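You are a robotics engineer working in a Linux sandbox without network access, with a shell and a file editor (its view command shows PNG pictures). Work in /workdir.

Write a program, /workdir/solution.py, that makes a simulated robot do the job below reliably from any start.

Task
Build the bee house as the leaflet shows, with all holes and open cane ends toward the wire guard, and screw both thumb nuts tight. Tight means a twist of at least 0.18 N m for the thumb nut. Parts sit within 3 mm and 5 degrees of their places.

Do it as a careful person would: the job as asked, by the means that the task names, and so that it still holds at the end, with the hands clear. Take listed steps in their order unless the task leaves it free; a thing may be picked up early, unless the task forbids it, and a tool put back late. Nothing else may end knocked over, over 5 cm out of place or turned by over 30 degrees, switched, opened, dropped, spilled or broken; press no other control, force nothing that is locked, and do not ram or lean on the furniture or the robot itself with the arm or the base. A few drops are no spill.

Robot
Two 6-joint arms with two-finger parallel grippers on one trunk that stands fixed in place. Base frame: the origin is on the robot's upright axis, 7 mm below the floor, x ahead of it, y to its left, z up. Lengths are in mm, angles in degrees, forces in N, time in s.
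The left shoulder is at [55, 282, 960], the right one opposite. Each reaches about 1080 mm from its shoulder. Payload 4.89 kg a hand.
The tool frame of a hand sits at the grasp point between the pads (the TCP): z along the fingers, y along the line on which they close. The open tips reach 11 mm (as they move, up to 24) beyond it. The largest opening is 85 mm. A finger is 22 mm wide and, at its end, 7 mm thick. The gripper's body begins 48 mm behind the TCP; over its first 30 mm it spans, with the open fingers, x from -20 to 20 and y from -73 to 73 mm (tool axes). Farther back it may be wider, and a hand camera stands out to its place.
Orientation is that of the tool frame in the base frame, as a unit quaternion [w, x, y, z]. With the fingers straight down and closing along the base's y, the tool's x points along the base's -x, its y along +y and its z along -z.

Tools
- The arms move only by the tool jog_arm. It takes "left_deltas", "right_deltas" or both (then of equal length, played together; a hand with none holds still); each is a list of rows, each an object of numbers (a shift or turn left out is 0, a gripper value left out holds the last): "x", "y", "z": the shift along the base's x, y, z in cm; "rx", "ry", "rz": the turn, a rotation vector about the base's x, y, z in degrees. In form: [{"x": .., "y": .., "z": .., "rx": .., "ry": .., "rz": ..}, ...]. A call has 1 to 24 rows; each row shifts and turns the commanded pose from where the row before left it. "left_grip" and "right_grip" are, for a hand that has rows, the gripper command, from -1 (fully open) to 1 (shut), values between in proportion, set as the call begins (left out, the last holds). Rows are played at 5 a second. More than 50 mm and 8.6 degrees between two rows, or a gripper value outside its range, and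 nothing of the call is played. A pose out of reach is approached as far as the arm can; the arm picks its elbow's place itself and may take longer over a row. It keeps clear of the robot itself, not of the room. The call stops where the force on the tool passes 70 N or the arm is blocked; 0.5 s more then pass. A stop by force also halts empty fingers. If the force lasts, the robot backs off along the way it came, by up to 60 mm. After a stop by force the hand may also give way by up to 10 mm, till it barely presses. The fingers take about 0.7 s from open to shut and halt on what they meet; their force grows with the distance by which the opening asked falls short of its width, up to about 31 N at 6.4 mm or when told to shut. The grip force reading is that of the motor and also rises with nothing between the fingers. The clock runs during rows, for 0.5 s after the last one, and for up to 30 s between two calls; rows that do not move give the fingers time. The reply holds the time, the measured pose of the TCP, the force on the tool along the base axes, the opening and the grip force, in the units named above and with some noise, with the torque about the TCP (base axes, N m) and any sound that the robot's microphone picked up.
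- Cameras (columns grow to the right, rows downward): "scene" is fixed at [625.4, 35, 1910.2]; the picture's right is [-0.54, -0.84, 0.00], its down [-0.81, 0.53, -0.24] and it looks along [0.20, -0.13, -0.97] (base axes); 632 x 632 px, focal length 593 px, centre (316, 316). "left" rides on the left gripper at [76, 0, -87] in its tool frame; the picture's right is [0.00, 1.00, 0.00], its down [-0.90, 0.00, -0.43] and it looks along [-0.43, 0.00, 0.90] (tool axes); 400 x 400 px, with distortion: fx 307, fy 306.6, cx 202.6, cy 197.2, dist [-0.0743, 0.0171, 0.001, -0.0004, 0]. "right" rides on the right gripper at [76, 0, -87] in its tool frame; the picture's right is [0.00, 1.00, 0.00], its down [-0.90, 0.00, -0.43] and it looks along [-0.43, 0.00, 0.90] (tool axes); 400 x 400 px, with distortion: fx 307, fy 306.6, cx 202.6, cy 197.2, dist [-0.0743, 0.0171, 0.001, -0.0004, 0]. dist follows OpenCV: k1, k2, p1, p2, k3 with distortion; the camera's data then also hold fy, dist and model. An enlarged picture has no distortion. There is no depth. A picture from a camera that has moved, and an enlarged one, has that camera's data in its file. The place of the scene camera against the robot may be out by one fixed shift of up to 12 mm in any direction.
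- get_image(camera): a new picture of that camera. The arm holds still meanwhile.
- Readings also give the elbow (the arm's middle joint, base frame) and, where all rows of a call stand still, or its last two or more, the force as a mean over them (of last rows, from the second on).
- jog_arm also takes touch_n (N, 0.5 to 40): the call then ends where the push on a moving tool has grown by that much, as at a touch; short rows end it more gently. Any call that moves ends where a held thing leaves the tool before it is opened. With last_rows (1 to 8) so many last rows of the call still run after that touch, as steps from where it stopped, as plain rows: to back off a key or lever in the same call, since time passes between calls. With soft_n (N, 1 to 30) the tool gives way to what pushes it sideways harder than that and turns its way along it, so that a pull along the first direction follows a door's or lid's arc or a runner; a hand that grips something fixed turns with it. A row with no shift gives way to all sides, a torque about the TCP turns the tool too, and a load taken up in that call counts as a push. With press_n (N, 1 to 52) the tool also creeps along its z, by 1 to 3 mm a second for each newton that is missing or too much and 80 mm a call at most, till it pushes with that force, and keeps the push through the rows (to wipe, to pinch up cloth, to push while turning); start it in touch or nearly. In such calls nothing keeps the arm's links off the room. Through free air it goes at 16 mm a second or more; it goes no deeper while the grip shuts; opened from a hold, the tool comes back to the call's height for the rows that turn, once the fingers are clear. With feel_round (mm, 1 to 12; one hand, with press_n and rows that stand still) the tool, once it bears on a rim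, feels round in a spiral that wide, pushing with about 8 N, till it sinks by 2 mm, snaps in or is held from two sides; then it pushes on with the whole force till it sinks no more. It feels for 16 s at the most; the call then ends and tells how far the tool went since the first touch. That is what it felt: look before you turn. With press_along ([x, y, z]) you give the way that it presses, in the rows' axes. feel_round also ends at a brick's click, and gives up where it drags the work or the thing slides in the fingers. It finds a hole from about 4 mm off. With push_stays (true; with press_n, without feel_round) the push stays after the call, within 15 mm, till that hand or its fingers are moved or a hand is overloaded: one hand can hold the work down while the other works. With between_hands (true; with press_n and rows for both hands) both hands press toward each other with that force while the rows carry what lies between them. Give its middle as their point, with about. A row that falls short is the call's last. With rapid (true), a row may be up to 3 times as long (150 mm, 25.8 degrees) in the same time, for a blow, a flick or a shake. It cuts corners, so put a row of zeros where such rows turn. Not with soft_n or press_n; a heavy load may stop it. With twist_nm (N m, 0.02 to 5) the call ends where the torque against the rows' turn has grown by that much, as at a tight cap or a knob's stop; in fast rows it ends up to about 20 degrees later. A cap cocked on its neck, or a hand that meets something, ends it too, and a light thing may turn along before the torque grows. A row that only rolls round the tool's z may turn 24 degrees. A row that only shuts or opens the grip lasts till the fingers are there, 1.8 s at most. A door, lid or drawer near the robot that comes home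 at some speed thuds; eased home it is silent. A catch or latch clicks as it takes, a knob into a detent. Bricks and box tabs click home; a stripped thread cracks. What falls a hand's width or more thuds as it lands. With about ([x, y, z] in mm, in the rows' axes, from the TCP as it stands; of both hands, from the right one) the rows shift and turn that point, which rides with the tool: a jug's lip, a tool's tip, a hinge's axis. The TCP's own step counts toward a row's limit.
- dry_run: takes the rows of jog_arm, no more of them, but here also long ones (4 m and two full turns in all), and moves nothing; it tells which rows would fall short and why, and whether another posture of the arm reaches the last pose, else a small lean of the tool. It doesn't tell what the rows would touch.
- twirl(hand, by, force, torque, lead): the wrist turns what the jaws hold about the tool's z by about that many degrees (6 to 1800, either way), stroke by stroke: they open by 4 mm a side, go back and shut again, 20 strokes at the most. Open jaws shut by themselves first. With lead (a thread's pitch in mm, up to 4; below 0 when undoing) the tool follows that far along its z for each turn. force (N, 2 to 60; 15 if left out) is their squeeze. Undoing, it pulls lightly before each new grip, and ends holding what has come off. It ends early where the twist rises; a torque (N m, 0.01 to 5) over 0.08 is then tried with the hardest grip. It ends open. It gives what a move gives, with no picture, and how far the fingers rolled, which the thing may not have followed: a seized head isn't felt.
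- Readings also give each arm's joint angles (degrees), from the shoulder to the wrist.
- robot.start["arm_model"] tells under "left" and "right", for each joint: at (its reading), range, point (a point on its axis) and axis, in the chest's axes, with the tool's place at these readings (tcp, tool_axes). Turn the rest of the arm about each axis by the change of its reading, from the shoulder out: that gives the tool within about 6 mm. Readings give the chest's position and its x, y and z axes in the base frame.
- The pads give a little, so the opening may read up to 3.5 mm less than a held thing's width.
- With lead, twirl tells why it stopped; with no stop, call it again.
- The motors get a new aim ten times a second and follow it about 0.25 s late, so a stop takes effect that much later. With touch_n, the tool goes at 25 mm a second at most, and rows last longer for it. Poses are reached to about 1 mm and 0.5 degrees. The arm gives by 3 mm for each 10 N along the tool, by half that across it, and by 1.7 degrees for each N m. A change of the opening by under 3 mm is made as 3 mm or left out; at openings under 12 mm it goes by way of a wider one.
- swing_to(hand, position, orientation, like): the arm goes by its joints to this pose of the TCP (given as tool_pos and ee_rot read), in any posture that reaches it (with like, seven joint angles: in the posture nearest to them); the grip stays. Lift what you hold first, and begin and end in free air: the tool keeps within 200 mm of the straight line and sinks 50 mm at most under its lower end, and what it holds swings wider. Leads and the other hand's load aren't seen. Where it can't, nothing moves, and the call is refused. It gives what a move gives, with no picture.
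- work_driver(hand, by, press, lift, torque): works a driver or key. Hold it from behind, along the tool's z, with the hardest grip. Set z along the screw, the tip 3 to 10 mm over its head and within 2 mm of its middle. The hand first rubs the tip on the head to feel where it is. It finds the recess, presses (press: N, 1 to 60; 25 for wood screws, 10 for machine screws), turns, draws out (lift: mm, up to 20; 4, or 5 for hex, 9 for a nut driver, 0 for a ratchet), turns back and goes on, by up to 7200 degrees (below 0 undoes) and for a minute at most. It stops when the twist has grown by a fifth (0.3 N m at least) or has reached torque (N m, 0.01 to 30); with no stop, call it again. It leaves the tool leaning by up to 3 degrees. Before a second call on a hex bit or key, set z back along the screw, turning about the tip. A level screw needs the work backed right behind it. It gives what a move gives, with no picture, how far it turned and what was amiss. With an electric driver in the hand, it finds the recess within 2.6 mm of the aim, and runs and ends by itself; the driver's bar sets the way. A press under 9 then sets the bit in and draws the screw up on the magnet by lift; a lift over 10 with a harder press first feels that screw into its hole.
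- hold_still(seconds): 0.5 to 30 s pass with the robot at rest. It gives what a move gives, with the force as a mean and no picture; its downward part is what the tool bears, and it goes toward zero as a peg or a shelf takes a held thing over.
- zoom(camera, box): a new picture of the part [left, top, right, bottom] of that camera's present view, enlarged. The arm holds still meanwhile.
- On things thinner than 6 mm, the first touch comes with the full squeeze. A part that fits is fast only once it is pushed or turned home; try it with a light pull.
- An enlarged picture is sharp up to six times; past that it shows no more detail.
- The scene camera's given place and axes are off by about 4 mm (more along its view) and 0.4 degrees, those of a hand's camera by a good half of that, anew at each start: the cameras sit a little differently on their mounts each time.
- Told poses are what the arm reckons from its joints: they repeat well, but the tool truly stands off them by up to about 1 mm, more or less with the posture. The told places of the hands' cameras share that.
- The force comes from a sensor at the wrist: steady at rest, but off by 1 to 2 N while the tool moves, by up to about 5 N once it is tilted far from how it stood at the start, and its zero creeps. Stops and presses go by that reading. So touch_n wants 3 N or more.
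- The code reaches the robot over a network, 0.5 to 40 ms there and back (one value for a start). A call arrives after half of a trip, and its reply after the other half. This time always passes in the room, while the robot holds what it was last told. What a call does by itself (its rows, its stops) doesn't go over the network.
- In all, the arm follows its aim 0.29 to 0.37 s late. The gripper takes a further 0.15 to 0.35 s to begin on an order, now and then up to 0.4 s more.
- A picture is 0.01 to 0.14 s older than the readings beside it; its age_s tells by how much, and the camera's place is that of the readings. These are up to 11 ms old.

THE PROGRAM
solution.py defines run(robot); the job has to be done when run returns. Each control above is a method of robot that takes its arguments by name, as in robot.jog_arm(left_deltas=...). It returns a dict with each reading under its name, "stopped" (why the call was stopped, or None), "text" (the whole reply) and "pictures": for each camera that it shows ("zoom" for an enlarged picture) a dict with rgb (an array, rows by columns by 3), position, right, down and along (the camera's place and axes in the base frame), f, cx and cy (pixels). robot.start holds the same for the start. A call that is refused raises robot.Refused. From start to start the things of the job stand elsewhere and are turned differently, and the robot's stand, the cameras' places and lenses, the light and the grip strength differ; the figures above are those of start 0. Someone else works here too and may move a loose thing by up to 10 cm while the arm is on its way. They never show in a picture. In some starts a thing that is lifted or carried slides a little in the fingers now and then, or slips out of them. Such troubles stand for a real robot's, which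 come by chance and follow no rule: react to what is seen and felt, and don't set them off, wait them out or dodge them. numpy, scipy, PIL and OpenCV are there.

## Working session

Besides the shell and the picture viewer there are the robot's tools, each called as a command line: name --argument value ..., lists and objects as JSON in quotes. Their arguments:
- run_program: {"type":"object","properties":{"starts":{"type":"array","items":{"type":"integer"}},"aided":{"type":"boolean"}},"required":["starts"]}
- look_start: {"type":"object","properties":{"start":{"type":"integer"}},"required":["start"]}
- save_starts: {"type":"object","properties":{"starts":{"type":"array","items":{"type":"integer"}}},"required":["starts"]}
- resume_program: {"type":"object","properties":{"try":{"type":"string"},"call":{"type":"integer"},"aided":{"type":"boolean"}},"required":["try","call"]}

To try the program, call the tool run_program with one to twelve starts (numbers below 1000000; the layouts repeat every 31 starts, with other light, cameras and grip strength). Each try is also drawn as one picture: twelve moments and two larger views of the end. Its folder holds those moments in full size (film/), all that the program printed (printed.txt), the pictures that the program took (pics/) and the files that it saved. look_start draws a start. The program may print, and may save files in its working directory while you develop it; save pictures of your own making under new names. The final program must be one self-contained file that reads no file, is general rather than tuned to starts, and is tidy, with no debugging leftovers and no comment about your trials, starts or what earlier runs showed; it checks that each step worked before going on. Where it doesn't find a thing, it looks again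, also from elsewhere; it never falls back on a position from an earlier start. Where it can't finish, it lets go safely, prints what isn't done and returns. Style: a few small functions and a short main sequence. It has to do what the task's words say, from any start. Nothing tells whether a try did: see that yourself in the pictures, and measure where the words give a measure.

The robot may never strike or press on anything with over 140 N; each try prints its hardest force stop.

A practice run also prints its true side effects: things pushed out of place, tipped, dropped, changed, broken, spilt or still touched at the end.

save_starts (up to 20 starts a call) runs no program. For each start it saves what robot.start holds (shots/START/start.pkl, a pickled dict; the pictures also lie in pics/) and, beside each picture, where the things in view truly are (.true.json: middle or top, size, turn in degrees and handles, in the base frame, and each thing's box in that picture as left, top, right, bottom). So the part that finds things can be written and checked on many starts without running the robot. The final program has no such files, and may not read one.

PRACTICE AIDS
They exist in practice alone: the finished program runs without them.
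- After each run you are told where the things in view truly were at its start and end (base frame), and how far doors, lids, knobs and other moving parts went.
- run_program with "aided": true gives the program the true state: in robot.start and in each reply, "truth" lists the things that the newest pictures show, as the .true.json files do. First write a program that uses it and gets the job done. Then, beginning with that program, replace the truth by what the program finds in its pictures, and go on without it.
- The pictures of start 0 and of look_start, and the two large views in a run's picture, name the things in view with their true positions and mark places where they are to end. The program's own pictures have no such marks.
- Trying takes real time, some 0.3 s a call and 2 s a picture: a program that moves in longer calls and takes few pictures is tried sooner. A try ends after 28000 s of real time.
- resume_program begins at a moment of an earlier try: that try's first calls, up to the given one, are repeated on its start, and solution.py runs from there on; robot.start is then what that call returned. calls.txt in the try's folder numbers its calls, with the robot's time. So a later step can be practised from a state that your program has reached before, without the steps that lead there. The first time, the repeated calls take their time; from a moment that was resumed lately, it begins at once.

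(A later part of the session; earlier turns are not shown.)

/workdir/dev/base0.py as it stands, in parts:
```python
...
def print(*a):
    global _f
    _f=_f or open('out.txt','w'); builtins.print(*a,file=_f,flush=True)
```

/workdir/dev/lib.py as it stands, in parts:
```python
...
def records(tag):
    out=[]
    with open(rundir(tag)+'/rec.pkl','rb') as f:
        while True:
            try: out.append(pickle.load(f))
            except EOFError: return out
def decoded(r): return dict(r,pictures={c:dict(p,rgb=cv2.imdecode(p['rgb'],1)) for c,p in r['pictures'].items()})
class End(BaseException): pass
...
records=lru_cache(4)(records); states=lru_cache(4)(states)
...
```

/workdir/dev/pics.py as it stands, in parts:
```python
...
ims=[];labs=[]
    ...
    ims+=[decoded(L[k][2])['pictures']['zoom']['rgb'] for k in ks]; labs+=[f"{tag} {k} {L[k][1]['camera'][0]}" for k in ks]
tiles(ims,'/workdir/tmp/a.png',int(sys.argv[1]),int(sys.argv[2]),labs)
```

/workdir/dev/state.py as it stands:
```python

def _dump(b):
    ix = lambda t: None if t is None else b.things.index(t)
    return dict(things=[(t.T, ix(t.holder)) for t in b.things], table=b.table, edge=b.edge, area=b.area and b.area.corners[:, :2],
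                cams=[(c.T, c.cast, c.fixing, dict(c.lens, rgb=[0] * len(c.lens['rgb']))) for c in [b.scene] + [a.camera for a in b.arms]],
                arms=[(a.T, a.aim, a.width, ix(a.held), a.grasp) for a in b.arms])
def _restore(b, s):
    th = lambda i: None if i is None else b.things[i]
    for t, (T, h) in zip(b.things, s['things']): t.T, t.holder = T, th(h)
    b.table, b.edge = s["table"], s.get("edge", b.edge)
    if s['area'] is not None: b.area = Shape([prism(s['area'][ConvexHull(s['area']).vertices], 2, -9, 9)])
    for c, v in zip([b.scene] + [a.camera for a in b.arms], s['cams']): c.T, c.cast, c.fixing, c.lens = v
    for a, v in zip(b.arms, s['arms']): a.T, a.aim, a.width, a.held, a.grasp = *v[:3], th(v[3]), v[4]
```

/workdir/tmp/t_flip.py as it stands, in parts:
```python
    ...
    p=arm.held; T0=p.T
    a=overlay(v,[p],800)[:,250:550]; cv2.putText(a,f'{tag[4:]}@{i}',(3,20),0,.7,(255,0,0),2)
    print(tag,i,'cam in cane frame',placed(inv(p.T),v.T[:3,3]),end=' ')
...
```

run_program --starts '[248,249,250,251,253,254,260,262,265,267,269,272]'

```text
start 248: the program ran to its end; ended at 286 s after 98 calls; force stops 0; side effects: none; picture: runs/041_start248/film.png
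truly, at the start (base frame, mm): bee house floor middle [912.0, -150.0, 829.0], turned 90.0 degrees; nest tray middle [867.0, 122.0, 763.0], turned -86.0 degrees; drilled block middle [727.0, -415.0, 758.0], turned -97.0 degrees; drilled block middle [700.0, -532.0, 758.0], turned -97.0 degrees; nest tray middle [1042.0, 167.0, 756.0], turned 1.0 degrees; thick bamboo cane middle [725.0, -81.0, 755.0], turned -86.0 degrees; thick bamboo cane middle [729.0, -147.0, 755.0], turned -86.0 degrees; thick bamboo cane middle [733.0, -213.0, 755.0], turned 94.0 degrees; thick bamboo cane middle [737.0, -282.0, 755.0], turned -86.0 degrees; nest tray middle [735.0, 101.0, 753.0], turned -84.0 degrees; thin bamboo cane middle [723.0, -51.0, 753.0], turned -86.0 degrees; thin bamboo cane middle [727.0, -117.0, 753.0], turned 94.0 degrees; thin bamboo cane middle [731.0, -183.0, 753.0], turned -86.0 degrees; thin bamboo cane middle [735.0, -249.0, 753.0], turned -86.0 degrees; thin bamboo cane middle [739.0, -315.0, 753.0], turned -86.0 degrees; back panel middle [953.0, 354.0, 802.0], turned 27.0 degrees
truly, at the end (base frame, mm): bee house floor middle [901.0, -172.0, 829.0], turned 114.0 degrees; nest tray middle [900.0, -121.0, 815.0], turned -83.0 degrees; drilled block middle [727.0, -415.0, 758.0], turned -97.0 degrees; drilled block middle [700.0, -532.0, 758.0], turned -97.0 degrees; nest tray middle [1042.0, 167.0, 756.0], turned 1.0 degrees; thick bamboo cane middle [725.0, -81.0, 755.0], turned -86.0 degrees; thick bamboo cane middle [729.0, -147.0, 755.0], turned -86.0 degrees; thick bamboo cane middle [733.0, -213.0, 755.0], turned 94.0 degrees; thick bamboo cane middle [737.0, -282.0, 755.0], turned -86.0 degrees; nest tray middle [735.0, 101.0, 753.0],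 turned -84.0 degrees; thin bamboo cane middle [723.0, -51.0, 753.0], turned -86.0 degrees; thin bamboo cane middle [727.0, -117.0, 753.0], turned 94.0 degrees; thin bamboo cane middle [731.0, -183.0, 753.0], turned -86.0 degrees; thin bamboo cane middle [735.0, -249.0, 753.0], turned -86.0 degrees; back panel middle [953.0, 354.0, 802.0], turned 27.0 degrees; wire guard middle [973.0, 315.0, 802.0], turned 27.0 degrees
green tray: TEST DROP 153 @88.
one]
            ~~~~~~~~~~~~~~~~~~~~~~~~~~~~~~~~^~~~~~~~~~~~~~~~~~~~~~~~~~~~~~~~~~~~~~~~~~~~~~~~~~
ValueError: matmul: Input operand 1 has a mismatch in its core dimension 0, with gufunc signature (n?,k),(k,m?)->(n?,m?) (size 0 is different from 4)

real 758 s, cpu 129 s, calls 98

start 249: the program ran to its end; ended at 1511 s after 595 calls; force stops 0; side effects: bee roof was dropped, not set down; bee tray thin was dropped, not set down; bee back was dropped, not set down; bee tray thick was dropped, not set down; picture: runs/041_start249/film.png
truly, at the start (base frame, mm): bee house floor middle [908.0, -198.0, 825.0], turned 6.0 degrees; nest tray middle [825.0, 41.0, 758.0], turned -94.0 degrees; drilled block middle [665.0, -461.0, 753.0], turned -173.0 degrees; drilled block middle [871.0, -658.0, 753.0], turned -141.0 degrees; nest tray middle [977.0, 79.0, 751.0], turned -94.0 degrees; thick bamboo cane middle [699.0, -134.0, 751.0], turned -93.0 degrees; thick bamboo cane middle [695.0, -200.0, 751.0], turned -93.0 degrees; thick bamboo cane middle [691.0, -266.0, 751.0], turned 87.0 degrees; thick bamboo cane middle [687.0, -335.0, 751.0], turned -93.0 degrees; nest tray middle [690.0, 41.0, 749.0], turned -86.0 degrees; thin bamboo cane middle [701.0, -104.0, 749.0], turned -93.0 degrees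; thin bamboo cane middle [697.0, -170.0, 749.0], turned 87.0 degrees; thin bamboo cane middle [693.0, -236.0, 749.0], turned -93.0 degrees; thin bamboo cane middle [689.0, -302.0, 749.0], turned -93.0 degrees; thin bamboo cane middle [685.0, -368.0, 749.0], turned -93.0 degrees; back panel middle [786.0, 253.0, 797.0], turned -9.0 degrees
truly, at the end (base frame, mm): bee house floor middle [886.0, -175.0, 825.0], turned -17.0 degrees; nest tray middle [886.0, -176.0, 782.0], turned -17.0 degrees; nest tray middle [886.0, -175.0, 819.0], turned -17.0 degrees; thick bamboo cane middle [903.0, -181.0, 821.0], turned -17.0 degrees; nest tray middle [886.0, -174.0, 847.0], turned -17.0 degrees; thin bamboo cane middle [914.0, -183.0, 849.0], turned -17.0 degrees; thin bamboo cane middle [942.0, -191.0, 849.0], turned -17.0 degrees; back panel middle [904.0, -120.0, 803.0], turned -17.0 degrees; wire guard middle [868.0, -230.0, 803.0], turned -17.0 degrees; bee house roof middle [885.0, -175.0, 880.0], turned 162.0 degrees; thumb nut middle [746.0, -440.0, 744.0], turned 17.0 degrees; thumb nut middle [751.0, -497.0, 744.0], turned -165.0 degrees; cane board middle [691.0, -243.0, 742.0], turned -95.0 degrees; panel stand middle [782.0, 231.0, 746.0], turned -99.0 degrees
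yellow tray: TEST DROP 113 @157.
blue tray: TEST DROP 146 @293.
wire guard: TEST DROP 115 @454.
back panel: TEST DROP 159 @501.
roof: TEST DROP 49 @561.
OK
real 2495 s, cpu 235 s, calls 595

start 250: the program ran to its end; ended at 1583 s after 593 calls; force stops 0; side effects: none; picture: runs/041_start250/film.png
truly, at the start (base frame, mm): bee house floor middle [881.0, -168.0, 823.0], turned -95.0 degrees; nest tray middle [834.0, 157.0, 756.0], turned -97.0 degrees; drilled block middle [674.0, -352.0, 751.0], turned 98.0 degrees; drilled block middle [674.0, -459.0, 751.0], turned -70.0 degrees; nest tray middle [977.0, 156.0, 749.0], turned -93.0 degrees; thick bamboo cane middle [718.0, -35.0, 749.0], turned -90.0 degrees; thick bamboo cane middle [718.0, -101.0, 749.0], turned -90.0 degrees; thick bamboo cane middle [718.0, -167.0, 749.0], turned 90.0 degrees; thick bamboo cane middle [719.0, -237.0, 749.0], turned -90.0 degrees; nest tray middle [697.0, 148.0, 747.0], turned -92.0 degrees; thin bamboo cane middle [718.0, -5.0, 747.0], turned -90.0 degrees; thin bamboo cane middle [718.0, -71.0, 747.0], turned 90.0 degrees; thin bamboo cane middle [718.0, -137.0, 747.0], turned -90.0 degrees; thin bamboo cane middle [718.0, -203.0, 747.0], turned -90.0 degrees; thin bamboo cane middle [719.0, -269.0, 747.0], turned -90.0 degrees; back panel middle [835.0, 369.0, 796.0], turned 5.0 degrees
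truly, at the end (base frame, mm): bee house floor middle [881.0, -168.0, 823.0], turned -95.0 degrees; nest tray middle [881.0, -167.0, 780.0], turned -95.0 degrees; nest tray middle [880.0, -167.0, 817.0], turned -95.0 degrees; nest tray middle [880.0, -167.0, 845.0], turned -95.0 degrees; thin bamboo cane middle [877.0, -197.0, 847.0], turned -95.0 degrees; back panel middle [938.0, -174.0, 802.0], turned 85.0 degrees; wire guard middle [824.0, -162.0, 802.0], turned -95.0 degrees; bee house roof middle [880.0, -167.0, 878.0], turned -95.0 degrees; thumb nut middle [676.0, -590.0, 742.0], turned -151.0 degrees; thumb nut middle [623.0, -577.0, 742.0], turned -63.0 degrees; cane board middle [718.0, -137.0, 740.0], turned -90.0 degrees; leaflet middle [1157.0, -59.0, 867.0], turned -102.0 degrees
green tray: TEST DROP 128 @74.
thick cane: the thick cane is not where it was.
wire guard: TEST DROP 125 @444.
OK
real 2506 s, cpu 344 s, calls 593

start 251: the program ran to its end; ended at 1474 s after 568 calls; force stops 0; side effects: none; picture: runs/041_start251/film.png
truly, at the start (base frame, mm): bee house floor middle [883.0, 127.0, 821.0], turned -177.0 degrees; nest tray middle [757.0, 327.0, 755.0], turned -74.0 degrees; drilled block middle [725.0, -173.0, 750.0], turned -85.0 degrees; drilled block middle [750.0, -313.0, 750.0], turned -119.0 degrees; nest tray middle [911.0, 370.0, 748.0], turned -75.0 degrees; thick bamboo cane middle [675.0, 123.0, 748.0], turned -81.0 degrees; thick bamboo cane middle [686.0, 58.0, 748.0], turned -81.0 degrees; thick bamboo cane middle [696.0, -7.0, 748.0], turned 99.0 degrees; thick bamboo cane middle [707.0, -76.0, 748.0], turned -81.0 degrees; nest tray middle [632.0, 297.0, 745.0], turned -78.0 degrees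; thin bamboo cane middle [671.0, 153.0, 745.0], turned -81.0 degrees; thin bamboo cane middle [681.0, 88.0, 745.0], turned 99.0 degrees; thin bamboo cane middle [691.0, 23.0, 745.0], turned -81.0 degrees; thin bamboo cane middle [702.0, -42.0, 745.0], turned -81.0 degrees; thin bamboo cane middle [712.0, -107.0, 745.0], turned -81.0 degrees; back panel middle [777.0, 572.0, 794.0], turned 1.0 degrees
truly, at the end (base frame, mm): bee house floor middle [883.0, 127.0, 821.0], turned -177.0 degrees; nest tray middle [883.0, 128.0, 779.0], turned -177.0 degrees; nest tray middle [884.0, 128.0, 816.0], turned -177.0 degrees; thick bamboo cane middle [936.0, 130.0, 818.0], turned -177.0 degrees; nest tray middle [883.0, 129.0, 843.0], turned -177.0 degrees; thin bamboo cane middle [941.0, 133.0, 845.0], turned -177.0 degrees; back panel middle [886.0, 70.0, 800.0], turned 3.0 degrees; wire guard middle [880.0, 185.0, 800.0], turned 2.0 degrees; bee house roof middle [884.0, 128.0, 877.0], turned -177.0 degrees; thumb nut middle [808.0, -499.0, 740.0], turned -142.0 degrees; thumb nut middle [960.0, -391.0, 740.0], turned -39.0 degrees; cane board middle [691.0, 24.0, 738.0], turned -81.0 degrees
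wire guard: TEST DROP 146 @408.
back panel: TEST DROP 105 @471.
roof: TEST DROP 101 @525.
OK
real 2391 s, cpu 315 s, calls 568

start 253: the program ran to its end; ended at 1629 s after 418 calls; force stops 0; side effects: none; picture: runs/041_start253/film.png
truly, at the start (base frame, mm): bee house floor middle [895.0, -198.0, 820.0], turned -81.0 degrees; nest tray middle [823.0, 43.0, 753.0], turned -85.0 degrees; drilled block middle [723.0, -451.0, 748.0], turned -71.0 degrees; drilled block middle [725.0, -564.0, 748.0], turned 18.0 degrees; nest tray middle [977.0, 80.0, 746.0], turned -100.0 degrees; thick bamboo cane middle [686.0, -122.0, 746.0], turned -83.0 degrees; thick bamboo cane middle [694.0, -187.0, 746.0], turned -83.0 degrees; thick bamboo cane middle [702.0, -253.0, 746.0], turned 97.0 degrees; thick bamboo cane middle [710.0, -322.0, 746.0], turned -83.0 degrees; nest tray middle [686.0, 77.0, 743.0], turned -87.0 degrees; thin bamboo cane middle [682.0, -92.0, 743.0], turned -83.0 degrees; thin bamboo cane middle [690.0, -157.0, 743.0], turned 97.0 degrees; thin bamboo cane middle [698.0, -223.0, 743.0], turned -83.0 degrees; thin bamboo cane middle [706.0, -288.0, 743.0], turned -83.0 degrees; thin bamboo cane middle [714.0, -354.0, 743.0], turned -83.0 degrees; back panel middle [970.0, 275.0, 792.0], turned 7.0 degrees
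truly, at the end (base frame, mm): 
yellow tray: TEST DROP 145 @143.
yellow tray: the yellow tray can't be found.
FAILED
real 2631 s, cpu 687 s, calls 418

start 254: the program ran to its end; ended at 1617 s after 472 calls; force stops 0; side effects: none; picture: runs/041_start254/film.png
truly, at the start (base frame, mm): bee house floor middle [841.0, -300.0, 823.0], turned 88.0 degrees; nest tray middle [831.0, 30.0, 756.0], turned -100.0 degrees; drilled block middle [606.0, -431.0, 751.0], turned 83.0 degrees; drilled block middle [595.0, -547.0, 751.0], turned 101.0 degrees; nest tray middle [991.0, 15.0, 749.0], turned -90.0 degrees; thick bamboo cane middle [662.0, -122.0, 749.0], turned -97.0 degrees; thick bamboo cane middle [653.0, -188.0, 749.0], turned -97.0 degrees; thick bamboo cane middle [645.0, -253.0, 749.0], turned 83.0 degrees; thick bamboo cane middle [637.0, -322.0, 749.0], turned -97.0 degrees; nest tray middle [705.0, 43.0, 747.0], turned -100.0 degrees; thin bamboo cane middle [665.0, -92.0, 747.0], turned -97.0 degrees; thin bamboo cane middle [657.0, -158.0, 747.0], turned 83.0 degrees; thin bamboo cane middle [649.0, -223.0, 747.0], turned -97.0 degrees; thin bamboo cane middle [641.0, -289.0, 747.0], turned -97.0 degrees; thin bamboo cane middle [633.0, -354.0, 747.0], turned -97.0 degrees; back panel middle [911.0, 247.0, 795.0], turned -26.0 degrees
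truly, at the end (base frame, mm): bee house floor middle [841.0, -300.0, 823.0], turned 88.0 degrees; nest tray middle [841.0, -300.0, 780.0], turned -92.0 degrees; drilled block middle [843.0, -264.0, 783.0], turned -92.0 degrees; drilled block middle [839.0, -336.0, 783.0], turned -92.0 degrees; nest tray middle [841.0, -300.0, 817.0], turned -92.0 degrees; thick bamboo cane middle [840.0, -317.0, 819.0], turned -92.0 degrees; thick bamboo cane middle [841.0, -282.0, 819.0], turned -92.0 degrees; thick bamboo cane middle [839.0, -353.0, 819.0], turned -92.0 degrees; thick bamboo cane middle [843.0, -247.0, 819.0], turned -92.0 degrees; nest tray middle [650.0, -195.0, 765.0], turned -80.0 degrees; thin bamboo cane middle [645.0, -89.0, 747.0], turned -97.0 degrees; thin bamboo cane middle [657.0, -157.0, 747.0], turned 83.0 degrees; thin bamboo cane middle [638.0, -287.0, 747.0], turned -97.0 degrees; thin bamboo cane middle [633.0, -353.0, 747.0], turned -97.0 degrees; back panel middle [911.0, 247.0, 795.0], turned -26.0 degrees; wire guard middle [892.0, 207.0, 795.0], turned -26.0 degrees
green tray: something slipped out of the right hand.
drilled block: something slipped out of the right hand.
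drilled block: the drilled block does not sit right.
blue tray: TEST DROP 120 @329.
blue tray: the blue tray can't be found.
FAILED
real 2659 s, cpu 591 s, calls 472

start 260: the program ran to its end; ended at 3123 s after 791 calls; force stops 0; side effects: none; picture: runs/041_start260/film.png
truly, at the start (base frame, mm): bee house floor middle [878.0, 19.0, 820.0], turned -172.0 degrees; nest tray middle [795.0, 237.0, 754.0], turned -84.0 degrees; drilled block middle [713.0, -378.0, 749.0], turned -115.0 degrees; drilled block middle [816.0, -486.0, 749.0], turned 138.0 degrees; nest tray middle [937.0, 294.0, 747.0], turned -84.0 degrees; thick bamboo cane middle [674.0, 18.0, 747.0], turned -85.0 degrees; thick bamboo cane middle [679.0, -48.0, 747.0], turned -85.0 degrees; thick bamboo cane middle [685.0, -113.0, 747.0], turned 95.0 degrees; thick bamboo cane middle [691.0, -183.0, 747.0], turned -85.0 degrees; nest tray middle [665.0, 225.0, 744.0], turned -78.0 degrees; thin bamboo cane middle [671.0, 48.0, 744.0], turned -85.0 degrees; thin bamboo cane middle [677.0, -17.0, 744.0], turned 95.0 degrees; thin bamboo cane middle [682.0, -83.0, 744.0], turned -85.0 degrees; thin bamboo cane middle [688.0, -149.0, 744.0], turned -85.0 degrees; thin bamboo cane middle [694.0, -215.0, 744.0], turned -85.0 degrees; back panel middle [716.0, 440.0, 793.0], turned 4.0 degrees
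truly, at the end (base frame, mm): bee house floor middle [847.0, 42.0, 820.0], turned -171.0 degrees; nest tray middle [847.0, 43.0, 778.0], turned -171.0 degrees; nest tray middle [847.0, 42.0, 815.0], turned -171.0 degrees; thick bamboo cane middle [898.0, 50.0, 817.0], turned -171.0 degrees; nest tray middle [847.0, 42.0, 842.0], turned -171.0 degrees; thin bamboo cane middle [905.0, 52.0, 844.0], turned -171.0 degrees; thin bamboo cane middle [790.0, 33.0, 844.0], turned -171.0 degrees; thin bamboo cane middle [876.0, 48.0, 844.0], turned -171.0 degrees; thin bamboo cane middle [847.0, 43.0, 844.0], turned -171.0 degrees; thin bamboo cane middle [819.0, 38.0, 844.0], turned -171.0 degrees; back panel middle [716.0, 440.0, 793.0], turned 4.0 degrees; wire guard middle [837.0, 99.0, 799.0], turned 9.0 degrees; bee house roof middle [903.0, -231.0, 753.0], turned 10.0 degrees; thumb nut middle [715.0, -501.0, 739.0], turned 149.0 degrees; thumb nut middle [1035.0, -356.0, 739.0], turned -162.0 degrees; cane board middle [682.0, -82.0, 737.0], turned -85.0 degrees
drilled block: something slipped out of the right hand.
yellow tray: TEST DROP 10 @167.
blue tray: TEST DROP 42 @322.
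wire guard: TEST DROP 14 @509.
wire guard: the wire guard is out of reach.
wire guard: the wire guard can't be found.
FAILED
real 5035 s, cpu 1709 s, calls 791

start 262: the program ran to its end; ended at 1372 s after 589 calls; force stops 0; side effects: none; picture: runs/041_start262/film.png
truly, at the start (base frame, mm): bee house floor middle [883.0, -139.0, 835.0], turned 158.0 degrees; nest tray middle [812.0, 110.0, 768.0], turned -96.0 degrees; drilled block middle [726.0, -415.0, 763.0], turned -156.0 degrees; drilled block middle [952.0, -362.0, 763.0], turned 19.0 degrees; nest tray middle [960.0, 107.0, 761.0], turned -93.0 degrees; thick bamboo cane middle [684.0, -85.0, 761.0], turned -95.0 degrees; thick bamboo cane middle [678.0, -151.0, 761.0], turned -95.0 degrees; thick bamboo cane middle [672.0, -216.0, 761.0], turned 85.0 degrees; thick bamboo cane middle [666.0, -286.0, 761.0], turned -95.0 degrees; nest tray middle [666.0, 121.0, 759.0], turned -88.0 degrees; thin bamboo cane middle [687.0, -55.0, 759.0], turned -95.0 degrees; thin bamboo cane middle [681.0, -121.0, 759.0], turned 85.0 degrees; thin bamboo cane middle [675.0, -186.0, 759.0], turned -95.0 degrees; thin bamboo cane middle [669.0, -252.0, 759.0], turned -95.0 degrees; thin bamboo cane middle [663.0, -318.0, 759.0], turned -95.0 degrees; back panel middle [910.0, 301.0, 808.0], turned -7.0 degrees
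truly, at the end (base frame, mm): bee house floor middle [883.0, -140.0, 835.0], turned 159.0 degrees; nest tray middle [884.0, -141.0, 792.0], turned -21.0 degrees; nest tray middle [884.0, -140.0, 829.0], turned -21.0 degrees; nest tray middle [883.0, -140.0, 857.0], turned -21.0 degrees; thin bamboo cane middle [937.0, -162.0, 859.0], turned -21.0 degrees; thin bamboo cane middle [682.0, -115.0, 759.0], turned 85.0 degrees; thin bamboo cane middle [910.0, -150.0, 859.0], turned -21.0 degrees; thin bamboo cane middle [854.0, -137.0, 859.0], turned -21.0 degrees; thin bamboo cane middle [883.0, -140.0, 859.0], turned -21.0 degrees; back panel middle [910.0, 301.0, 808.0], turned -7.0 degrees; wire guard middle [904.0, 257.0, 808.0], turned -7.0 degrees; bee house roof middle [941.0, -581.0, 768.0], turned 85.0 degrees; thumb nut middle [777.0, -597.0, 754.0], turned 8.0 degrees; thumb nut middle [721.0, -531.0, 754.0], turned -104.0 degrees; cane board middle [676.0, -182.0, 752.0], turned -95.0 degrees; leaflet middle [1151.0, -99.0, 879.0], turned -91.0 degrees
drilled block: the drilled block does not sit right.
yellow tray: TEST DROP 111 @160.
thin cane: something slipped out of the right hand.
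thin cane: the thin cane does not sit right.
thin cane: the floor is not where it was.
thin cane: the thin cane does not go into its place.
thin cane: the thin cane is not where it was.
thin cane: the right arm stopped short (None).
thin cane: the right arm stopped short (None).
thin cane: the right arm stopped short (None).
FAILED
real 2217 s, cpu 209 s, calls 589

start 265: the program ran to its end; ended at 1523 s after 573 calls; force stops 0; side effects: none; picture: runs/041_start265/film.png
truly, at the start (base frame, mm): bee house floor middle [930.0, 141.0, 836.0], turned -7.0 degrees; nest tray middle [828.0, 350.0, 770.0], turned -81.0 degrees; drilled block middle [790.0, -173.0, 765.0], turned 105.0 degrees; drilled block middle [787.0, -258.0, 765.0], turned 103.0 degrees; nest tray middle [959.0, 372.0, 763.0], turned -89.0 degrees; thick bamboo cane middle [716.0, 148.0, 763.0], turned -84.0 degrees; thick bamboo cane middle [723.0, 82.0, 763.0], turned -84.0 degrees; thick bamboo cane middle [730.0, 16.0, 763.0], turned 96.0 degrees; thick bamboo cane middle [737.0, -53.0, 763.0], turned -84.0 degrees; nest tray middle [668.0, 339.0, 760.0], turned 98.0 degrees; thin bamboo cane middle [713.0, 178.0, 760.0], turned -84.0 degrees; thin bamboo cane middle [719.0, 112.0, 760.0], turned 96.0 degrees; thin bamboo cane middle [726.0, 46.0, 760.0], turned -84.0 degrees; thin bamboo cane middle [733.0, -19.0, 760.0], turned -84.0 degrees; thin bamboo cane middle [740.0, -85.0, 760.0], turned -84.0 degrees; back panel middle [771.0, 580.0, 809.0], turned -21.0 degrees
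truly, at the end (base frame, mm): bee house floor middle [897.0, 141.0, 836.0], turned 5.0 degrees; nest tray middle [898.0, 141.0, 794.0], turned -175.0 degrees; drilled block middle [862.0, 137.0, 797.0], turned -175.0 degrees; drilled block middle [934.0, 145.0, 797.0], turned -175.0 degrees; nest tray middle [898.0, 141.0, 831.0], turned -175.0 degrees; thick bamboo cane middle [950.0, 146.0, 833.0], turned -175.0 degrees; thick bamboo cane middle [915.0, 143.0, 833.0], turned -175.0 degrees; thick bamboo cane middle [846.0, 135.0, 833.0], turned -175.0 degrees; thick bamboo cane middle [881.0, 139.0, 833.0], turned -175.0 degrees; nest tray middle [898.0, 141.0, 858.0], turned -175.0 degrees; thin bamboo cane middle [956.0, 145.0, 860.0], turned -175.0 degrees; thin bamboo cane middle [841.0, 135.0, 860.0], turned -175.0 degrees; thin bamboo cane middle [927.0, 143.0, 860.0], turned -174.0 degrees; thin bamboo cane middle [897.0, 140.0, 860.0], turned -175.0 degrees; thin bamboo cane middle [869.0, 138.0, 860.0], turned -175.0 degrees; back panel middle [887.0, 119.0, 924.0], turned 5.0 degrees
blue tray: TEST DROP 164 @292.
wire guard: TEST DROP 86 @450.
back panel: TEST DROP 62 @502.
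back panel: the floor can't be found.
FAILED
real 2323 s, cpu 355 s, calls 573

start 267: the program ran to its end; ended at 3146 s after 973 calls; force stops 0; side effects: bee back on the floor; picture: runs/041_start267/film.png
truly, at the start (base frame, mm): bee house floor middle [840.0, -240.0, 826.0], turned -109.0 degrees; nest tray middle [832.0, 26.0, 759.0], turned -98.0 degrees; drilled block middle [672.0, -434.0, 754.0], turned -81.0 degrees; drilled block middle [689.0, -585.0, 754.0], turned 11.0 degrees; nest tray middle [964.0, 13.0, 752.0], turned -93.0 degrees; thick bamboo cane middle [684.0, -111.0, 752.0], turned -96.0 degrees; thick bamboo cane middle [677.0, -177.0, 752.0], turned -96.0 degrees; thick bamboo cane middle [670.0, -242.0, 752.0], turned 84.0 degrees; thick bamboo cane middle [662.0, -311.0, 752.0], turned -96.0 degrees; nest tray middle [708.0, 106.0, 750.0], turned -100.0 degrees; thin bamboo cane middle [687.0, -81.0, 750.0], turned -96.0 degrees; thin bamboo cane middle [680.0, -147.0, 750.0], turned 84.0 degrees; thin bamboo cane middle [673.0, -212.0, 750.0], turned -96.0 degrees; thin bamboo cane middle [666.0, -278.0, 750.0], turned -96.0 degrees; thin bamboo cane middle [659.0, -344.0, 750.0], turned -96.0 degrees; back panel middle [923.0, 271.0, 799.0], turned 11.0 degrees
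truly, at the end (base frame, mm): bee house floor middle [840.0, -240.0, 826.0], turned -109.0 degrees; nest tray middle [840.0, -239.0, 783.0], turned -109.0 degrees; nest tray middle [840.0, -240.0, 820.0], turned -108.0 degrees; nest tray middle [839.0, -240.0, 848.0], turned -108.0 degrees; thin bamboo cane middle [830.0, -267.0, 850.0], turned -108.0 degrees; thin bamboo cane middle [821.0, -295.0, 850.0], turned -108.0 degrees; thin bamboo cane middle [839.0, -241.0, 850.0], turned -108.0 degrees; thin bamboo cane middle [848.0, -212.0, 850.0], turned -108.0 degrees; thin bamboo cane middle [857.0, -185.0, 850.0], turned -108.0 degrees; back panel middle [413.0, 263.0, 6.0], turned -42.0 degrees; wire guard middle [785.0, -222.0, 805.0], turned -108.0 degrees; bee house roof middle [875.0, -624.0, 759.0], turned 84.0 degrees; thumb nut middle [604.0, -571.0, 745.0], turned -116.0 degrees; thumb nut middle [638.0, -726.0, 745.0], turned -59.0 degrees; cane board middle [651.0, -111.0, 743.0], turned -83.0 degrees; leaflet middle [1122.0, -223.0, 870.0], turned -96.0 degrees
green tray: something slipped out of the right hand.
wire guard: TEST DROP 153 @414.
back panel: the back panel is not where it was.
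back panel: the back panel is not where it was.
back panel: TEST DROP 135 @553.
back panel: there is no clear way for the left arm.
back panel: the back panel can't be found.
FAILED
real 4389 s, cpu 954 s, calls 973

start 269: the program ran to its end; ended at 1172 s after 466 calls; force stops 0; side effects: none; picture: runs/041_start269/film.png
truly, at the start (base frame, mm): bee house floor middle [878.0, 65.0, 835.0], turned -17.0 degrees; nest tray middle [759.0, 285.0, 768.0], turned -82.0 degrees; drilled block middle [710.0, -249.0, 763.0], turned -21.0 degrees; drilled block middle [810.0, -414.0, 763.0], turned 101.0 degrees; nest tray middle [914.0, 323.0, 761.0], turned -88.0 degrees; thick bamboo cane middle [641.0, 105.0, 761.0], turned -85.0 degrees; thick bamboo cane middle [648.0, 39.0, 761.0], turned -85.0 degrees; thick bamboo cane middle [654.0, -27.0, 761.0], turned 95.0 degrees; thick bamboo cane middle [660.0, -96.0, 761.0], turned -85.0 degrees; nest tray middle [621.0, 279.0, 758.0], turned -78.0 degrees; thin bamboo cane middle [639.0, 135.0, 758.0], turned -85.0 degrees; thin bamboo cane middle [645.0, 69.0, 758.0], turned 95.0 degrees; thin bamboo cane middle [651.0, 3.0, 758.0], turned -85.0 degrees; thin bamboo cane middle [657.0, -62.0, 758.0], turned -85.0 degrees; thin bamboo cane middle [663.0, -128.0, 758.0], turned -85.0 degrees; back panel middle [695.0, 524.0, 807.0], turned -21.0 degrees
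truly, at the end (base frame, mm): bee house floor middle [878.0, 65.0, 835.0], turned -17.0 degrees; nest tray middle [878.0, 64.0, 792.0], turned -17.0 degrees; drilled block middle [912.0, 53.0, 795.0], turned -17.0 degrees; drilled block middle [843.0, 75.0, 795.0], turned -17.0 degrees; nest tray middle [877.0, 65.0, 829.0], turned -17.0 degrees; thick bamboo cane middle [893.0, 59.0, 831.0], turned -17.0 degrees; thick bamboo cane middle [860.0, 70.0, 831.0], turned -17.0 degrees; thick bamboo cane middle [927.0, 51.0, 831.0], turned -17.0 degrees; thick bamboo cane middle [826.0, 80.0, 831.0], turned -17.0 degrees; nest tray middle [877.0, 65.0, 856.0], turned -17.0 degrees; thin bamboo cane middle [849.0, 73.0, 859.0], turned -17.0 degrees; thin bamboo cane middle [932.0, 47.0, 859.0], turned -17.0 degrees; thin bamboo cane middle [877.0, 64.0, 858.0], turned -17.0 degrees; thin bamboo cane middle [904.0, 56.0, 859.0], turned -17.0 degrees; thin bamboo cane middle [821.0, 81.0, 859.0], turned -17.0 degrees; back panel middle [695.0, 524.0, 807.0], turned -21.0 degrees
green tray: TEST DROP 168 @74.
wire guard: TEST DROP 153 @425.
wire guard: the right arm stopped short (None).
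wire guard: the right arm stopped short (None).
wire guard: the right arm stopped short (None).
FAILED
real 1793 s, cpu 190 s, calls 466

start 272: the program ran to its end; ended at 448 s after 149 calls; force stops 0; side effects: none; picture: runs/041_start272/film.png
truly, at the start (base frame, mm): bee house floor middle [894.0, -334.0, 823.0], turned 174.0 degrees; nest tray middle [823.0, -106.0, 756.0], turned -92.0 degrees; drilled block middle [743.0, -542.0, 751.0], turned -95.0 degrees; drilled block middle [666.0, -651.0, 751.0], turned 98.0 degrees; nest tray middle [963.0, -117.0, 749.0], turned -91.0 degrees; thick bamboo cane middle [666.0, -217.0, 749.0], turned -94.0 degrees; thick bamboo cane middle [661.0, -283.0, 749.0], turned -94.0 degrees; thick bamboo cane middle [656.0, -349.0, 749.0], turned 86.0 degrees; thick bamboo cane middle [651.0, -418.0, 749.0], turned -94.0 degrees; nest tray middle [699.0, -23.0, 747.0], turned -94.0 degrees; thin bamboo cane middle [668.0, -187.0, 747.0], turned -94.0 degrees; thin bamboo cane middle [663.0, -253.0, 747.0], turned 86.0 degrees; thin bamboo cane middle [658.0, -319.0, 747.0], turned -94.0 degrees; thin bamboo cane middle [653.0, -385.0, 747.0], turned -94.0 degrees; thin bamboo cane middle [648.0, -450.0, 747.0], turned -94.0 degrees; back panel middle [815.0, 198.0, 795.0], turned -33.0 degrees
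truly, at the end (base frame, mm): bee house floor middle [985.0, -394.0, 823.0], turned -160.0 degrees; nest tray middle [984.0, -394.0, 780.0], turned 20.0 degrees; drilled block middle [743.0, -542.0, 751.0], turned -95.0 degrees; drilled block middle [666.0, -651.0, 751.0], turned 98.0 degrees; nest tray middle [963.0, -117.0, 749.0], turned -91.0 degrees; thick bamboo cane middle [666.0, -217.0, 749.0], turned -94.0 degrees; thick bamboo cane middle [661.0, -283.0, 749.0], turned -94.0 degrees; thick bamboo cane middle [656.0, -349.0, 749.0], turned 86.0 degrees; thick bamboo cane middle [651.0, -418.0, 749.0], turned -94.0 degrees; nest tray middle [699.0, -23.0, 747.0], turned -94.0 degrees; thin bamboo cane middle [668.0, -187.0, 747.0], turned -94.0 degrees; thin bamboo cane middle [663.0, -253.0, 747.0], turned 86.0 degrees; thin bamboo cane middle [658.0, -319.0, 747.0], turned -94.0 degrees; thin bamboo cane middle [653.0, -385.0, 747.0], turned -94.0 degrees; thin bamboo cane middle [648.0, -450.0, 747.0], turned -94.0 degrees; back panel middle [815.0, 198.0, 795.0], turned -33.0 degrees
green tray: TEST DROP 12 @76.
green tray: the floor can't be found.
FAILED
real 850 s, cpu 124 s, calls 149
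```

```bash
cd /workdir; for s in 262 269; do echo == $s; awk '/TROUBLE thin cane|TROUBLE wire/{f=1} f' runs/041_start$s/out.txt | grep -v "gripped" | cut -c1-190 | head -90; done
```

```text
== 262
[350 859s] TROUBLE thin cane something slipped out of the right hand [ 730.64 -208.28  912.04]
[354 868s] either [0.73]
[354 868s] inspect floor right 0.73 [ 882.67 -140.91   -0.49    0.11   -0.27  -21.47] True
[357 875s] FIND thin cane scene 0.77 [ 599 -216    7    0    0   83] 0.74 [ 598 -212   14   -4   -4   86]
[361 898s] either [0.   0.69 0.   0.53]
[361 898s] inspect thin cane right 0.69 [ 606.32 -214.21    9.3     9.54   -1.43  -92.4 ] True
[361 898s] seated? thin cane [-201.3  -169.33 -101.26    8.92    0.47  -70.99]
[361 898s] direct thin cane right 1.1 [-0.   -0.   19.61  0.    0.   90.  ]
[363 914s] confirm thin cane 0.66 [ 0.65 -0.04 -0.05  0.    0.01 -0.2 ] 0.55
[364 916s] settled 0 [ 0.16 -0.54 -0.16 -0.02  0.18 -0.26]
[365 918s] lowered 24 left -0.5 [0.3 0.9 0.8] [-0.12  0.04  0.03]
[370 930s] recheck thin cane 0.58 0.57 [-0.02  0.41 -0.57  0.3  -0.04 -0.03]
[371 930s] confirm floor 0.78 [-0.53  0.84  0.26 -0.07 -0.09 -0.21] 0.4
[372 933s] settled 0 [ 0.03 -0.16  0.42  0.1   0.13  0.01]
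[373 936s] lowered 30.0 left 1.4 [-0.2  0.6  3.5] [-0.2   0.    0.01]
[374 936s] recheck thin cane 0.63 0.62 [ -0.08   9.   -15.52  15.5   -0.01  -0.05]
[374 936s] level? -0.2
[382 954s] recheck thin cane 0.59 0.79 [ -0.11  -6.59   0.7   -0.     0.01 179.91]
[382 954s] seated? thin cane [  0.41  -7.24   0.75   0.     0.   179.87]
[382 954s] TROUBLE thin cane the thin cane does not sit right [ 852.33 -136.5   859.3 ]
[385 962s] either [0.82]
[385 962s] inspect floor right 0.82 [ 882.29 -140.5    -0.25   -0.     -0.38  -21.59] True
[388 970s] either [0.68 0.71 0.44 0.45]
[388 970s] inspect thin cane right 0.71 [ 827.78 -118.72  112.8    -0.01   -0.38  -21.67] True
[390 974s] either [0.69 0.67 0.46 0.37]
[390 974s] inspect thin cane right 0.69 [ 827.22 -119.82  112.8    -0.01   -0.38  -21.69] True
[390 974s] seated? thin cane [-29.07  -0.91   0.93  -0.     0.    -0.09]
[390 974s] direct thin cane right 4.4 [ -0.   -20.8   21.36   9.42  -9.42  89.64]
[392 979s] confirm thin cane 0.65 [-0.24  1.59 -0.57 -0.04  0.02  0.05] 0.4
[393 982s] settled 0 [-0.33 -0.22  0.19 -0.29 -0.    0.27]
[394 984s] lowered 24 left 0.3 [1.  0.5 1.4] [-0.12  0.    0.02]
[398 992s] recheck thin cane 0.82 0.82 [-0.01  1.22 -1.02  0.42 -0.08 -0.06]
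[399 992s] confirm floor 0.16 [-0.15  0.29 -0.02 -0.07  0.03 -0.2 ] 0.4
[399 992s] TROUBLE thin cane the floor is not where it was [ 855.34 -129.37  911.3 ]
[399 992s] relay thin cane ['right'] 0.0 [ 740.   -480.    753.01   -0.     -0.   -114.  ]
[402 1001s] settled 0 [-0.48  0.09 -0.19  0.11 -0.03  0.16]
[403 1004s] lowered 33 left 2.5 [0.1 0.5 1.5] [-0.06  0.    0.  ]
[408 1015s] either [0.43]
[408 1015s] inspect floor right 0.43 [ 909.36 -151.27   -0.25   -0.     -0.38  -21.53] True
[410 1019s] either [0.44]
[410 1019s] inspect floor right 0.44 [ 909.29 -150.88   -0.25   -0.     -0.38  -21.51] True
[412 1026s] either [0.9  0.65 0.56 0.64]
[412 1026s] inspect thin cane right 0.9 [ 740.98 -480.82    6.2    -0.1    -0.09 -114.35] True
[412 1026s] seated? thin cane [  -6.6  -368.66 -105.38   -0.44    0.13  -92.84]
[412 1026s] direct thin cane right 1.2 [ -0.    -5.48  21.97  18.82 -18.82  88.56]
[414 1030s] confirm thin cane 0.9 [-0.16  0.5  -0.22  0.02  0.03  0.1 ] 0.59
[415 1032s] settled 0 [ 0.44  0.17 -0.65  0.03  0.01  0.1 ]
[416 1034s] lowered 24 left -0.3 [-0.3  0.2  1.6] [-0.02  0.02  0.02]
[421 1045s] recheck thin cane 0.8 0.76 [-0.01  0.15 -0.1   0.01 -0.07 -0.03]
[422 1045s] confirm floor 0.44 [ 0.13  1.13 -0.71  0.16 -0.   -0.26] 0.4
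[425 1051s] settled 2 [-0.34 -0.06 -0.52  0.07 -0.    0.09]
[426 1053s] lowered 30.0 left 2.1 [0.  2.  5.8] [-0.34  0.12  0.02]
[427 1053s] recheck thin cane 0.79 0.76 [-0.01 -0.71  0.47 -0.37 -0.04 -0.1 ]
[427 1053s] level? -0.1
[435 1072s] recheck thin cane 0.72 0.74 [-0.11 -0.64  1.15 -0.03  0.    0.09]
[435 1072s] seated? thin cane [ 0.49  0.25  0.03  0.    0.   -0.07]
[435 1072s] seated? thin cane [-203.97 -122.31  -96.88   -0.54   -0.06  -73.44]
[435 1072s] direct thin cane right 0.7 [-0.   -2.8  21.36  9.42 -9.42 89.64]
[437 1079s] confirm thin cane 0.88 [ 0.95  5.22 -0.49  0.    0.05 -0.15] 0.58
[438 1081s] settled 0 [ 0.5  -0.07  0.48 -0.07 -0.   -0.35]
[439 1083s] lowered 24 left 0.7 [-0.5  0.7  0.7] [-0.1  -0.08  0.  ]
[444 1094s] recheck thin cane 0.8 0.82 [ 0.01  1.05 -1.14  0.67 -0.07  0.01]
[445 1094s] confirm floor 0.52 [-0.56 -1.1   0.41 -0.25  0.09  0.13] 0.4
[448 1100s] settled 2 [-0.05 -0.45 -0.01 -0.07 -0.02 -0.06]
[449 1102s] lowered 30.0 left 1.9 [-0.5  1.2  4.2] [-0.2  -0.01  0.01]
[450 1102s] recheck thin cane 0.78 0.77 [-0.05 -1.05  1.12 -0.74 -0.02 -0.02]
[450 1102s] level? -0.0
[458 1120s] recheck thin cane 0.83 0.79 [-0.03 -0.04  0.14 -0.03 -0.    0.04]
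[458 1120s] seated? thin cane [0.29 0.25 0.04 0.   0.   0.01]
[458 1120s] seated? thin cane [-250.17  -56.84  -98.38    0.23    0.25  106.43]
[458 1120s] direct thin cane right 1.3 [-0.   -2.8  21.36  9.42 -9.42 89.64]
[461 1128s] confirm thin cane 0.86 [ 0.44  5.32 -0.54  0.    0.05 -0.31] 0.58
[462 1130s] settled 0 [ 0.42 -0.27  0.03 -0.22  0.13  0.06]
[463 1132s] lowered 24 left 0.0 [-0.6  0.4  0.7] [-0.05 -0.09  0.01]
[468 1144s] recheck thin cane 0.79 0.8 [-0.03 -0.2   0.18 -0.21 -0.03 -0.01]
[469 1144s] confirm floor 0.57 [-0.2   0.2  -0.34  0.02  0.02  0.04] 0.4
[471 1148s] settled 1 [-0.05 -0.54  0.25  0.   -0.12 -0.19]
[472 1150s] lowered 30.0 left 24.2 [-1.1  0.7  2.4] [-0.1  -0.11  0.  ]
[472 1150s] BLOCKED thin cane 0 0 0 [-0.31  0.34 21.94 -0.    0.12  0.19]
[474 1152s] recheck thin cane 0.85 0.85 [ 0.    0.04 -0.04 -0.01  0.01 -0.  ]
[475 1152s] confirm floor 0.55 [ 0.1   0.05  0.17  0.04 -0.    0.06] 0.4
[476 1156s] settled 0 [-0.09  0.46 -0.69 -0.19  0.05  0.01]
[477 1157s] lowered 30.0 left 22.9 [0.6 1.1 1.4] [-0.15  0.05  0.04]
[477 1157s] BLOCKED thin cane 0 0 0 [ 0.93 -0.4  21.61  0.17 -0.61 -0.16]
[479 1160s] recheck thin cane 0.81 0.84 [-0.01  0.91 -0.94  0.6   0.06 -0.  ]
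[480 1160s] confirm floor 0.54 [-0.07 -0.05  0.13 -0.03  0.03 -0.01] 0.4
[483 1165s] settled 2 [ 0.02  0.57 -0.2  -0.14 -0.27  0.17]
[484 1166s] lowered 30.0 left 23.7 [0.4 1.1 0.5] [-0.12  0.03  0.02]
[484 1166s] BLOCKED thin cane 0 1.1 0 [ 0.05  0.69 21.9   0.11  0.12 -0.18]
[486 1169s] recheck thin cane 0.83 0.86 [-0.    0.19 -0.2   0.13 -0.02 -0.01]
== 269
[425 1035s] TROUBLE wire guard TEST DROP 153 @425 [ 807.98  143.84 1014.05]
[430 1047s] either [0.85]
[430 1047s] inspect floor left 0.85 [876.36  64.06   0.18  -0.25  -0.01 -16.81] True
[433 1057s] FIND wire guard scene 0.34 [707 322   0   0   0  64] 0.77 [809 285   4  55 -88 -88] 0.84 [715 332   4  -1  -2  64] 0.74 [811 286  -3  56 -88 -89]
[439 1087s] either [0. 0. 0. 0.]
[439 1087s] inspect wire guard left 0.0 [713.78 333.54   4.11   9.4   18.12  64.72] False
[443 1104s] either [0.81 0.62 0.3  0.72]
[443 1104s] inspect wire guard left 0.81 [809.   284.9    4.85  54.73 -87.87 -87.89] True
[443 1104s] seated? wire guard [-128.36  249.89   -6.4   -73.18  -62.36   62.54]
[445 1119s] edge 0.6767238 [564.82  74.36   0.     0.     0.     7.5 ] 26 -0.00088992715
[445 1119s] drag wire guard left [-191.56   -1.89   -0.      0.     -0.     33.48] 1.0
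[447 1127s] confirm wire guard 0.57 [-0.13  0.39 -0.31  0.02 -0.01  0.01] 0.4
[451 1133s] settled 3 [ 0.23 -0.33 -0.03  0.02  0.11  0.35]
[452 1135s] lowered 24 left -0.3 [-0.4  0.   0. ] [-0.02 -0.08  0.  ]
[457 1150s] either [0.87 0.64 0.44 0.38]
[457 1150s] inspect wire guard left 0.87 [627.71 280.23   4.54  68.59 -69.99 -69.95] True
[457 1150s] direct wire guard right 1.7 [ -5.48   0.   119.24   0.   -24.     0.  ]
[460 1165s] TROUBLE wire guard the right arm stopped short (None) [572.51 281.18 750.31]
[462 1168s] TROUBLE wire guard the right arm stopped short (None) [572.51 281.18 750.31]
[464 1170s] TROUBLE wire guard the right arm stopped short (None) [572.51 281.18 750.31]
```

```bash
cd /workdir; tail -22 runs/041_start262/out.txt | cut -c1-170; cat dev/pics.py 2>/dev/null | head -20; cat > dev/cp.py <<'E'
# cp.py cols size TAG=call,call ... pictures of a dev run by call number
from lib import *
cols,size=int(sys.argv[1]),int(sys.argv[2]); ims=[]
for a in sys.argv[3:]:
    tag,r=a.split('='); L=records(tag); Z=[i for i,l in enumerate(L) if l[0]=='zoom']
    for i in ([i for i in Z if int(r.split(':')[0])<=i<=int(r.split(':')[1])] if ':' in r else [Z[-1] if x=='last' else int(x) for x in r.split(',')]):
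        im=cv2.resize(decoded(L[i][2])['pictures']['zoom']['rgb'][...,::-1],(size,size),interpolation=cv2.INTER_AREA); cv2.putText(im,f'{tag[4:]}@{i}',(3,16),0,.55,(0,0,255),2); ims.append(im)
while len(ims)%cols: ims.append(0*ims[0])
cv2.imwrite('/workdir/tmp/a.png',np.vstack([np.hstack(ims[k:k+cols]) for k in range(0,len(ims),cols)]))
E
cd dev; python cp.py 6 300 041:262=355:410; python - <<'E'
from lib import *
for tag,r in (('041:269',range(457,467)),('041:262',range(578,590))):
    L=records(tag)
    for i in r:
        n,k,p=L[i]
        if n=='jog_arm': print(i,{a:(len(b) if 'deltas' in a else b) for a,b in k.items()},p['right_tool_pos'],p['right_joint angles'],p['right_ft_force'],p['text'].split('\n')[-1][:200] if not p['text'].split('\n')[-1].startswith('chest') else '')
E
```

```text
[560 1301s] direct thin cane right 3.4 [ -0.   -20.8   21.36   9.42   9.42 -89.64]
[562 1307s] confirm thin cane 0.23 [-0.31  1.72 -0.07 -0.    0.    6.06] 0.4
[562 1307s] TROUBLE thin cane the thin cane is not where it was [ 682.77 -121.33  759.01]
[567 1318s] either [0.6]
[567 1318s] inspect floor right 0.6 [ 910.13 -151.39   -0.48   -0.15   -0.23  -21.41] True
[569 1324s] either [0.57 0.57 0.58 0.58]
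[569 1324s] inspect cane rack right 0.58 [ 675.56 -181.8     0.     -0.     -0.    -95.34] True
[571 1331s] either [0.86 0.59 0.57 0.46]
[571 1331s] inspect thin cane right 0.86 [ 682.76 -115.35   12.5    -0.      0.     84.57] True
[571 1331s] seated? thin cane [-282.78  -49.48  -98.6     0.31    0.08  105.98]
[571 1331s] direct thin cane right 3.4 [ -0.   -14.48  21.97  18.82  18.82 -88.56]
[573 1335s] confirm thin cane 0.78 [ 0.27  0.13  0.15 -0.   -0.    0.07] 0.59
[574 1337s] TROUBLE thin cane the right arm stopped short (None) [ 683.03 -115.22  759.15]
[576 1342s] TROUBLE thin cane the right arm stopped short (None) [ 683.03 -115.22  759.15]
[581 1352s] either [0.59]
[581 1352s] inspect floor right 0.59 [ 910.21 -151.57   -0.48   -0.15   -0.23  -21.41] True
[584 1360s] either [0.86 0.6  0.52 0.47]
[584 1360s] inspect thin cane right 0.86 [ 682.56 -115.53   12.65   -0.     -0.     84.55] True
[584 1360s] seated? thin cane [-283.04  -49.56  -98.45    0.31    0.08  105.95]
[584 1360s] direct thin cane right 4.4 [ -0.   -14.48  21.97  18.82  18.82 -88.56]
[586 1365s] confirm thin cane 0.8 [ 0.28  0.23  0.13 -0.   -0.    0.11] 0.58
[587 1367s] TROUBLE thin cane the right arm stopped short (None) [ 682.84 -115.3   759.28]
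from lib import *
ims=[];labs=[]
for a in sys.argv[3:]:
    tag,idx=a.split('=') if '=' in a else (a,None); L=records(tag)
    ks=[k for k in (eval('np.r_['+idx+']') if idx else range(1,len(L))) if k<len(L) and L[k][0]=='zoom']
    ims+=[decoded(L[k][2])['pictures']['zoom']['rgb'] for k in ks]; labs+=[f"{tag} {k} {L[k][1]['camera'][0]}" for k in ks]
tiles(ims,'/workdir/tmp/a.png',int(sys.argv[1]),int(sys.argv[2]),labs)
458 {'left_deltas': 18} [370.1, -449.9, 869.8] [-30.9, -15.6, 0.0, 146.8, 131.3, 90.1, -31.0] [-0.2, -0.2, -0.5] 
459 {'right_grip': 0.45882352941176474, 'right_deltas': 24} [448.2, 126.2, 869.6] [60.0, 53.2, 0.0, 103.6, 216.6, 144.3, -64.7] [-0.2, 1.7, 0.3] 
460 {'right_grip': 0.45882352941176474, 'right_deltas': 7} [448.8, 125.8, 869.4] [59.9, 53.3, 0.0, 103.5, 216.7, 144.3, -64.8] [-0.4, 1.7, 0.6] 
461 {'right_grip': 0.36705882352941177, 'right_deltas': 1} [448.8, 125.8, 869.4] [59.9, 53.3, 0.0, 103.5, 216.7, 144.3, -64.8] [-0.2, 1.6, 0.3] 
462 {'right_deltas': 10} [444.3, 126.0, 871.5] [60.3, 52.9, 0.0, 103.9, 216.4, 144.7, -64.5] [0.0, 1.9, 0.6] 
463 {'right_grip': 0.2752941176470588, 'right_deltas': 1} [444.3, 126.0, 871.5] [60.3, 52.9, 0.0, 103.9, 216.4, 144.7, -64.5] [0.1, 1.7, 0.7] 
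464 {'right_deltas': 10} [443.4, 126.2, 871.6] [60.4, 52.9, 0.0, 104.0, 216.3, 144.8, -64.4] [0.1, 1.5, 0.3] 
465 {'right_grip': 0.18117647058823538, 'right_deltas': 1} [443.4, 126.2, 871.6] [60.4, 52.9, 0.0, 104.0, 216.3, 144.8, -64.4] [0.1, 1.5, 0.5] 
466 {'right_deltas': 10} [443.4, 126.2, 871.6] [60.4, 52.9, 0.0, 104.0, 216.3, 144.8, -64.4] [0.2, 1.4, 0.5] 
578 {'right_deltas': 12} [697.9, -116.8, 894.9] [12.0, 46.8, 0.0, 57.4, 80.9, 83.0, 15.9] [0.0, 0.0, -0.6] 
579 {'right_grip': -1.0, 'right_deltas': 24} [911.8, -212.4, 1048.9] [-1.9, 60.9, 0.0, 13.7, 73.4, 65.1, 87.8] [0.2, 1.1, 1.3] 
580 {'right_grip': -1.0, 'right_deltas': 1} [911.9, -212.4, 1048.9] [-1.9, 60.9, 0.0, 13.7, 73.4, 65.1, 87.8] [0.5, 1.3, 0.8] 
582 {'right_grip': -1.0, 'right_deltas': 24} [691.7, -115.9, 859.9] [14.8, 36.3, 0.0, 84.4, 120.6, 90.3, 29.9] [-0.5, 0.5, 0.6] 
583 {'right_grip': -1.0, 'right_deltas': 1} [691.7, -116.0, 859.9] [14.8, 36.3, 0.0, 84.4, 120.6, 90.3, 29.9] [-0.5, 0.8, 0.6] 
585 {'right_grip': 0.3647058823529412, 'right_deltas': 15} [696.7, -116.9, 826.1] [12.0, 49.7, 0.0, 62.7, 89.6, 83.0, 16.1] [-0.2, -0.3, 0.3] 
587 {'right_deltas': 7} [699.9, -116.4, 811.4] [12.2, 49.8, 0.0, 64.7, 93.7, 83.5, 16.6] [-1.2, -1.1, 12.1] 
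588 {'right_grip': 0.2564705882352941, 'right_deltas': 1} [699.9, -116.4, 811.4] [12.2, 49.7, 0.0, 64.9, 94.0, 83.6, 16.6] [-0.1, 0.1, 0.7] 
589 {'right_deltas': 12} [697.6, -116.6, 850.0] [12.1, 48.7, 0.0, 60.8, 86.4, 83.1, 16.3] [-0.2, -0.1, -0.5] 
```

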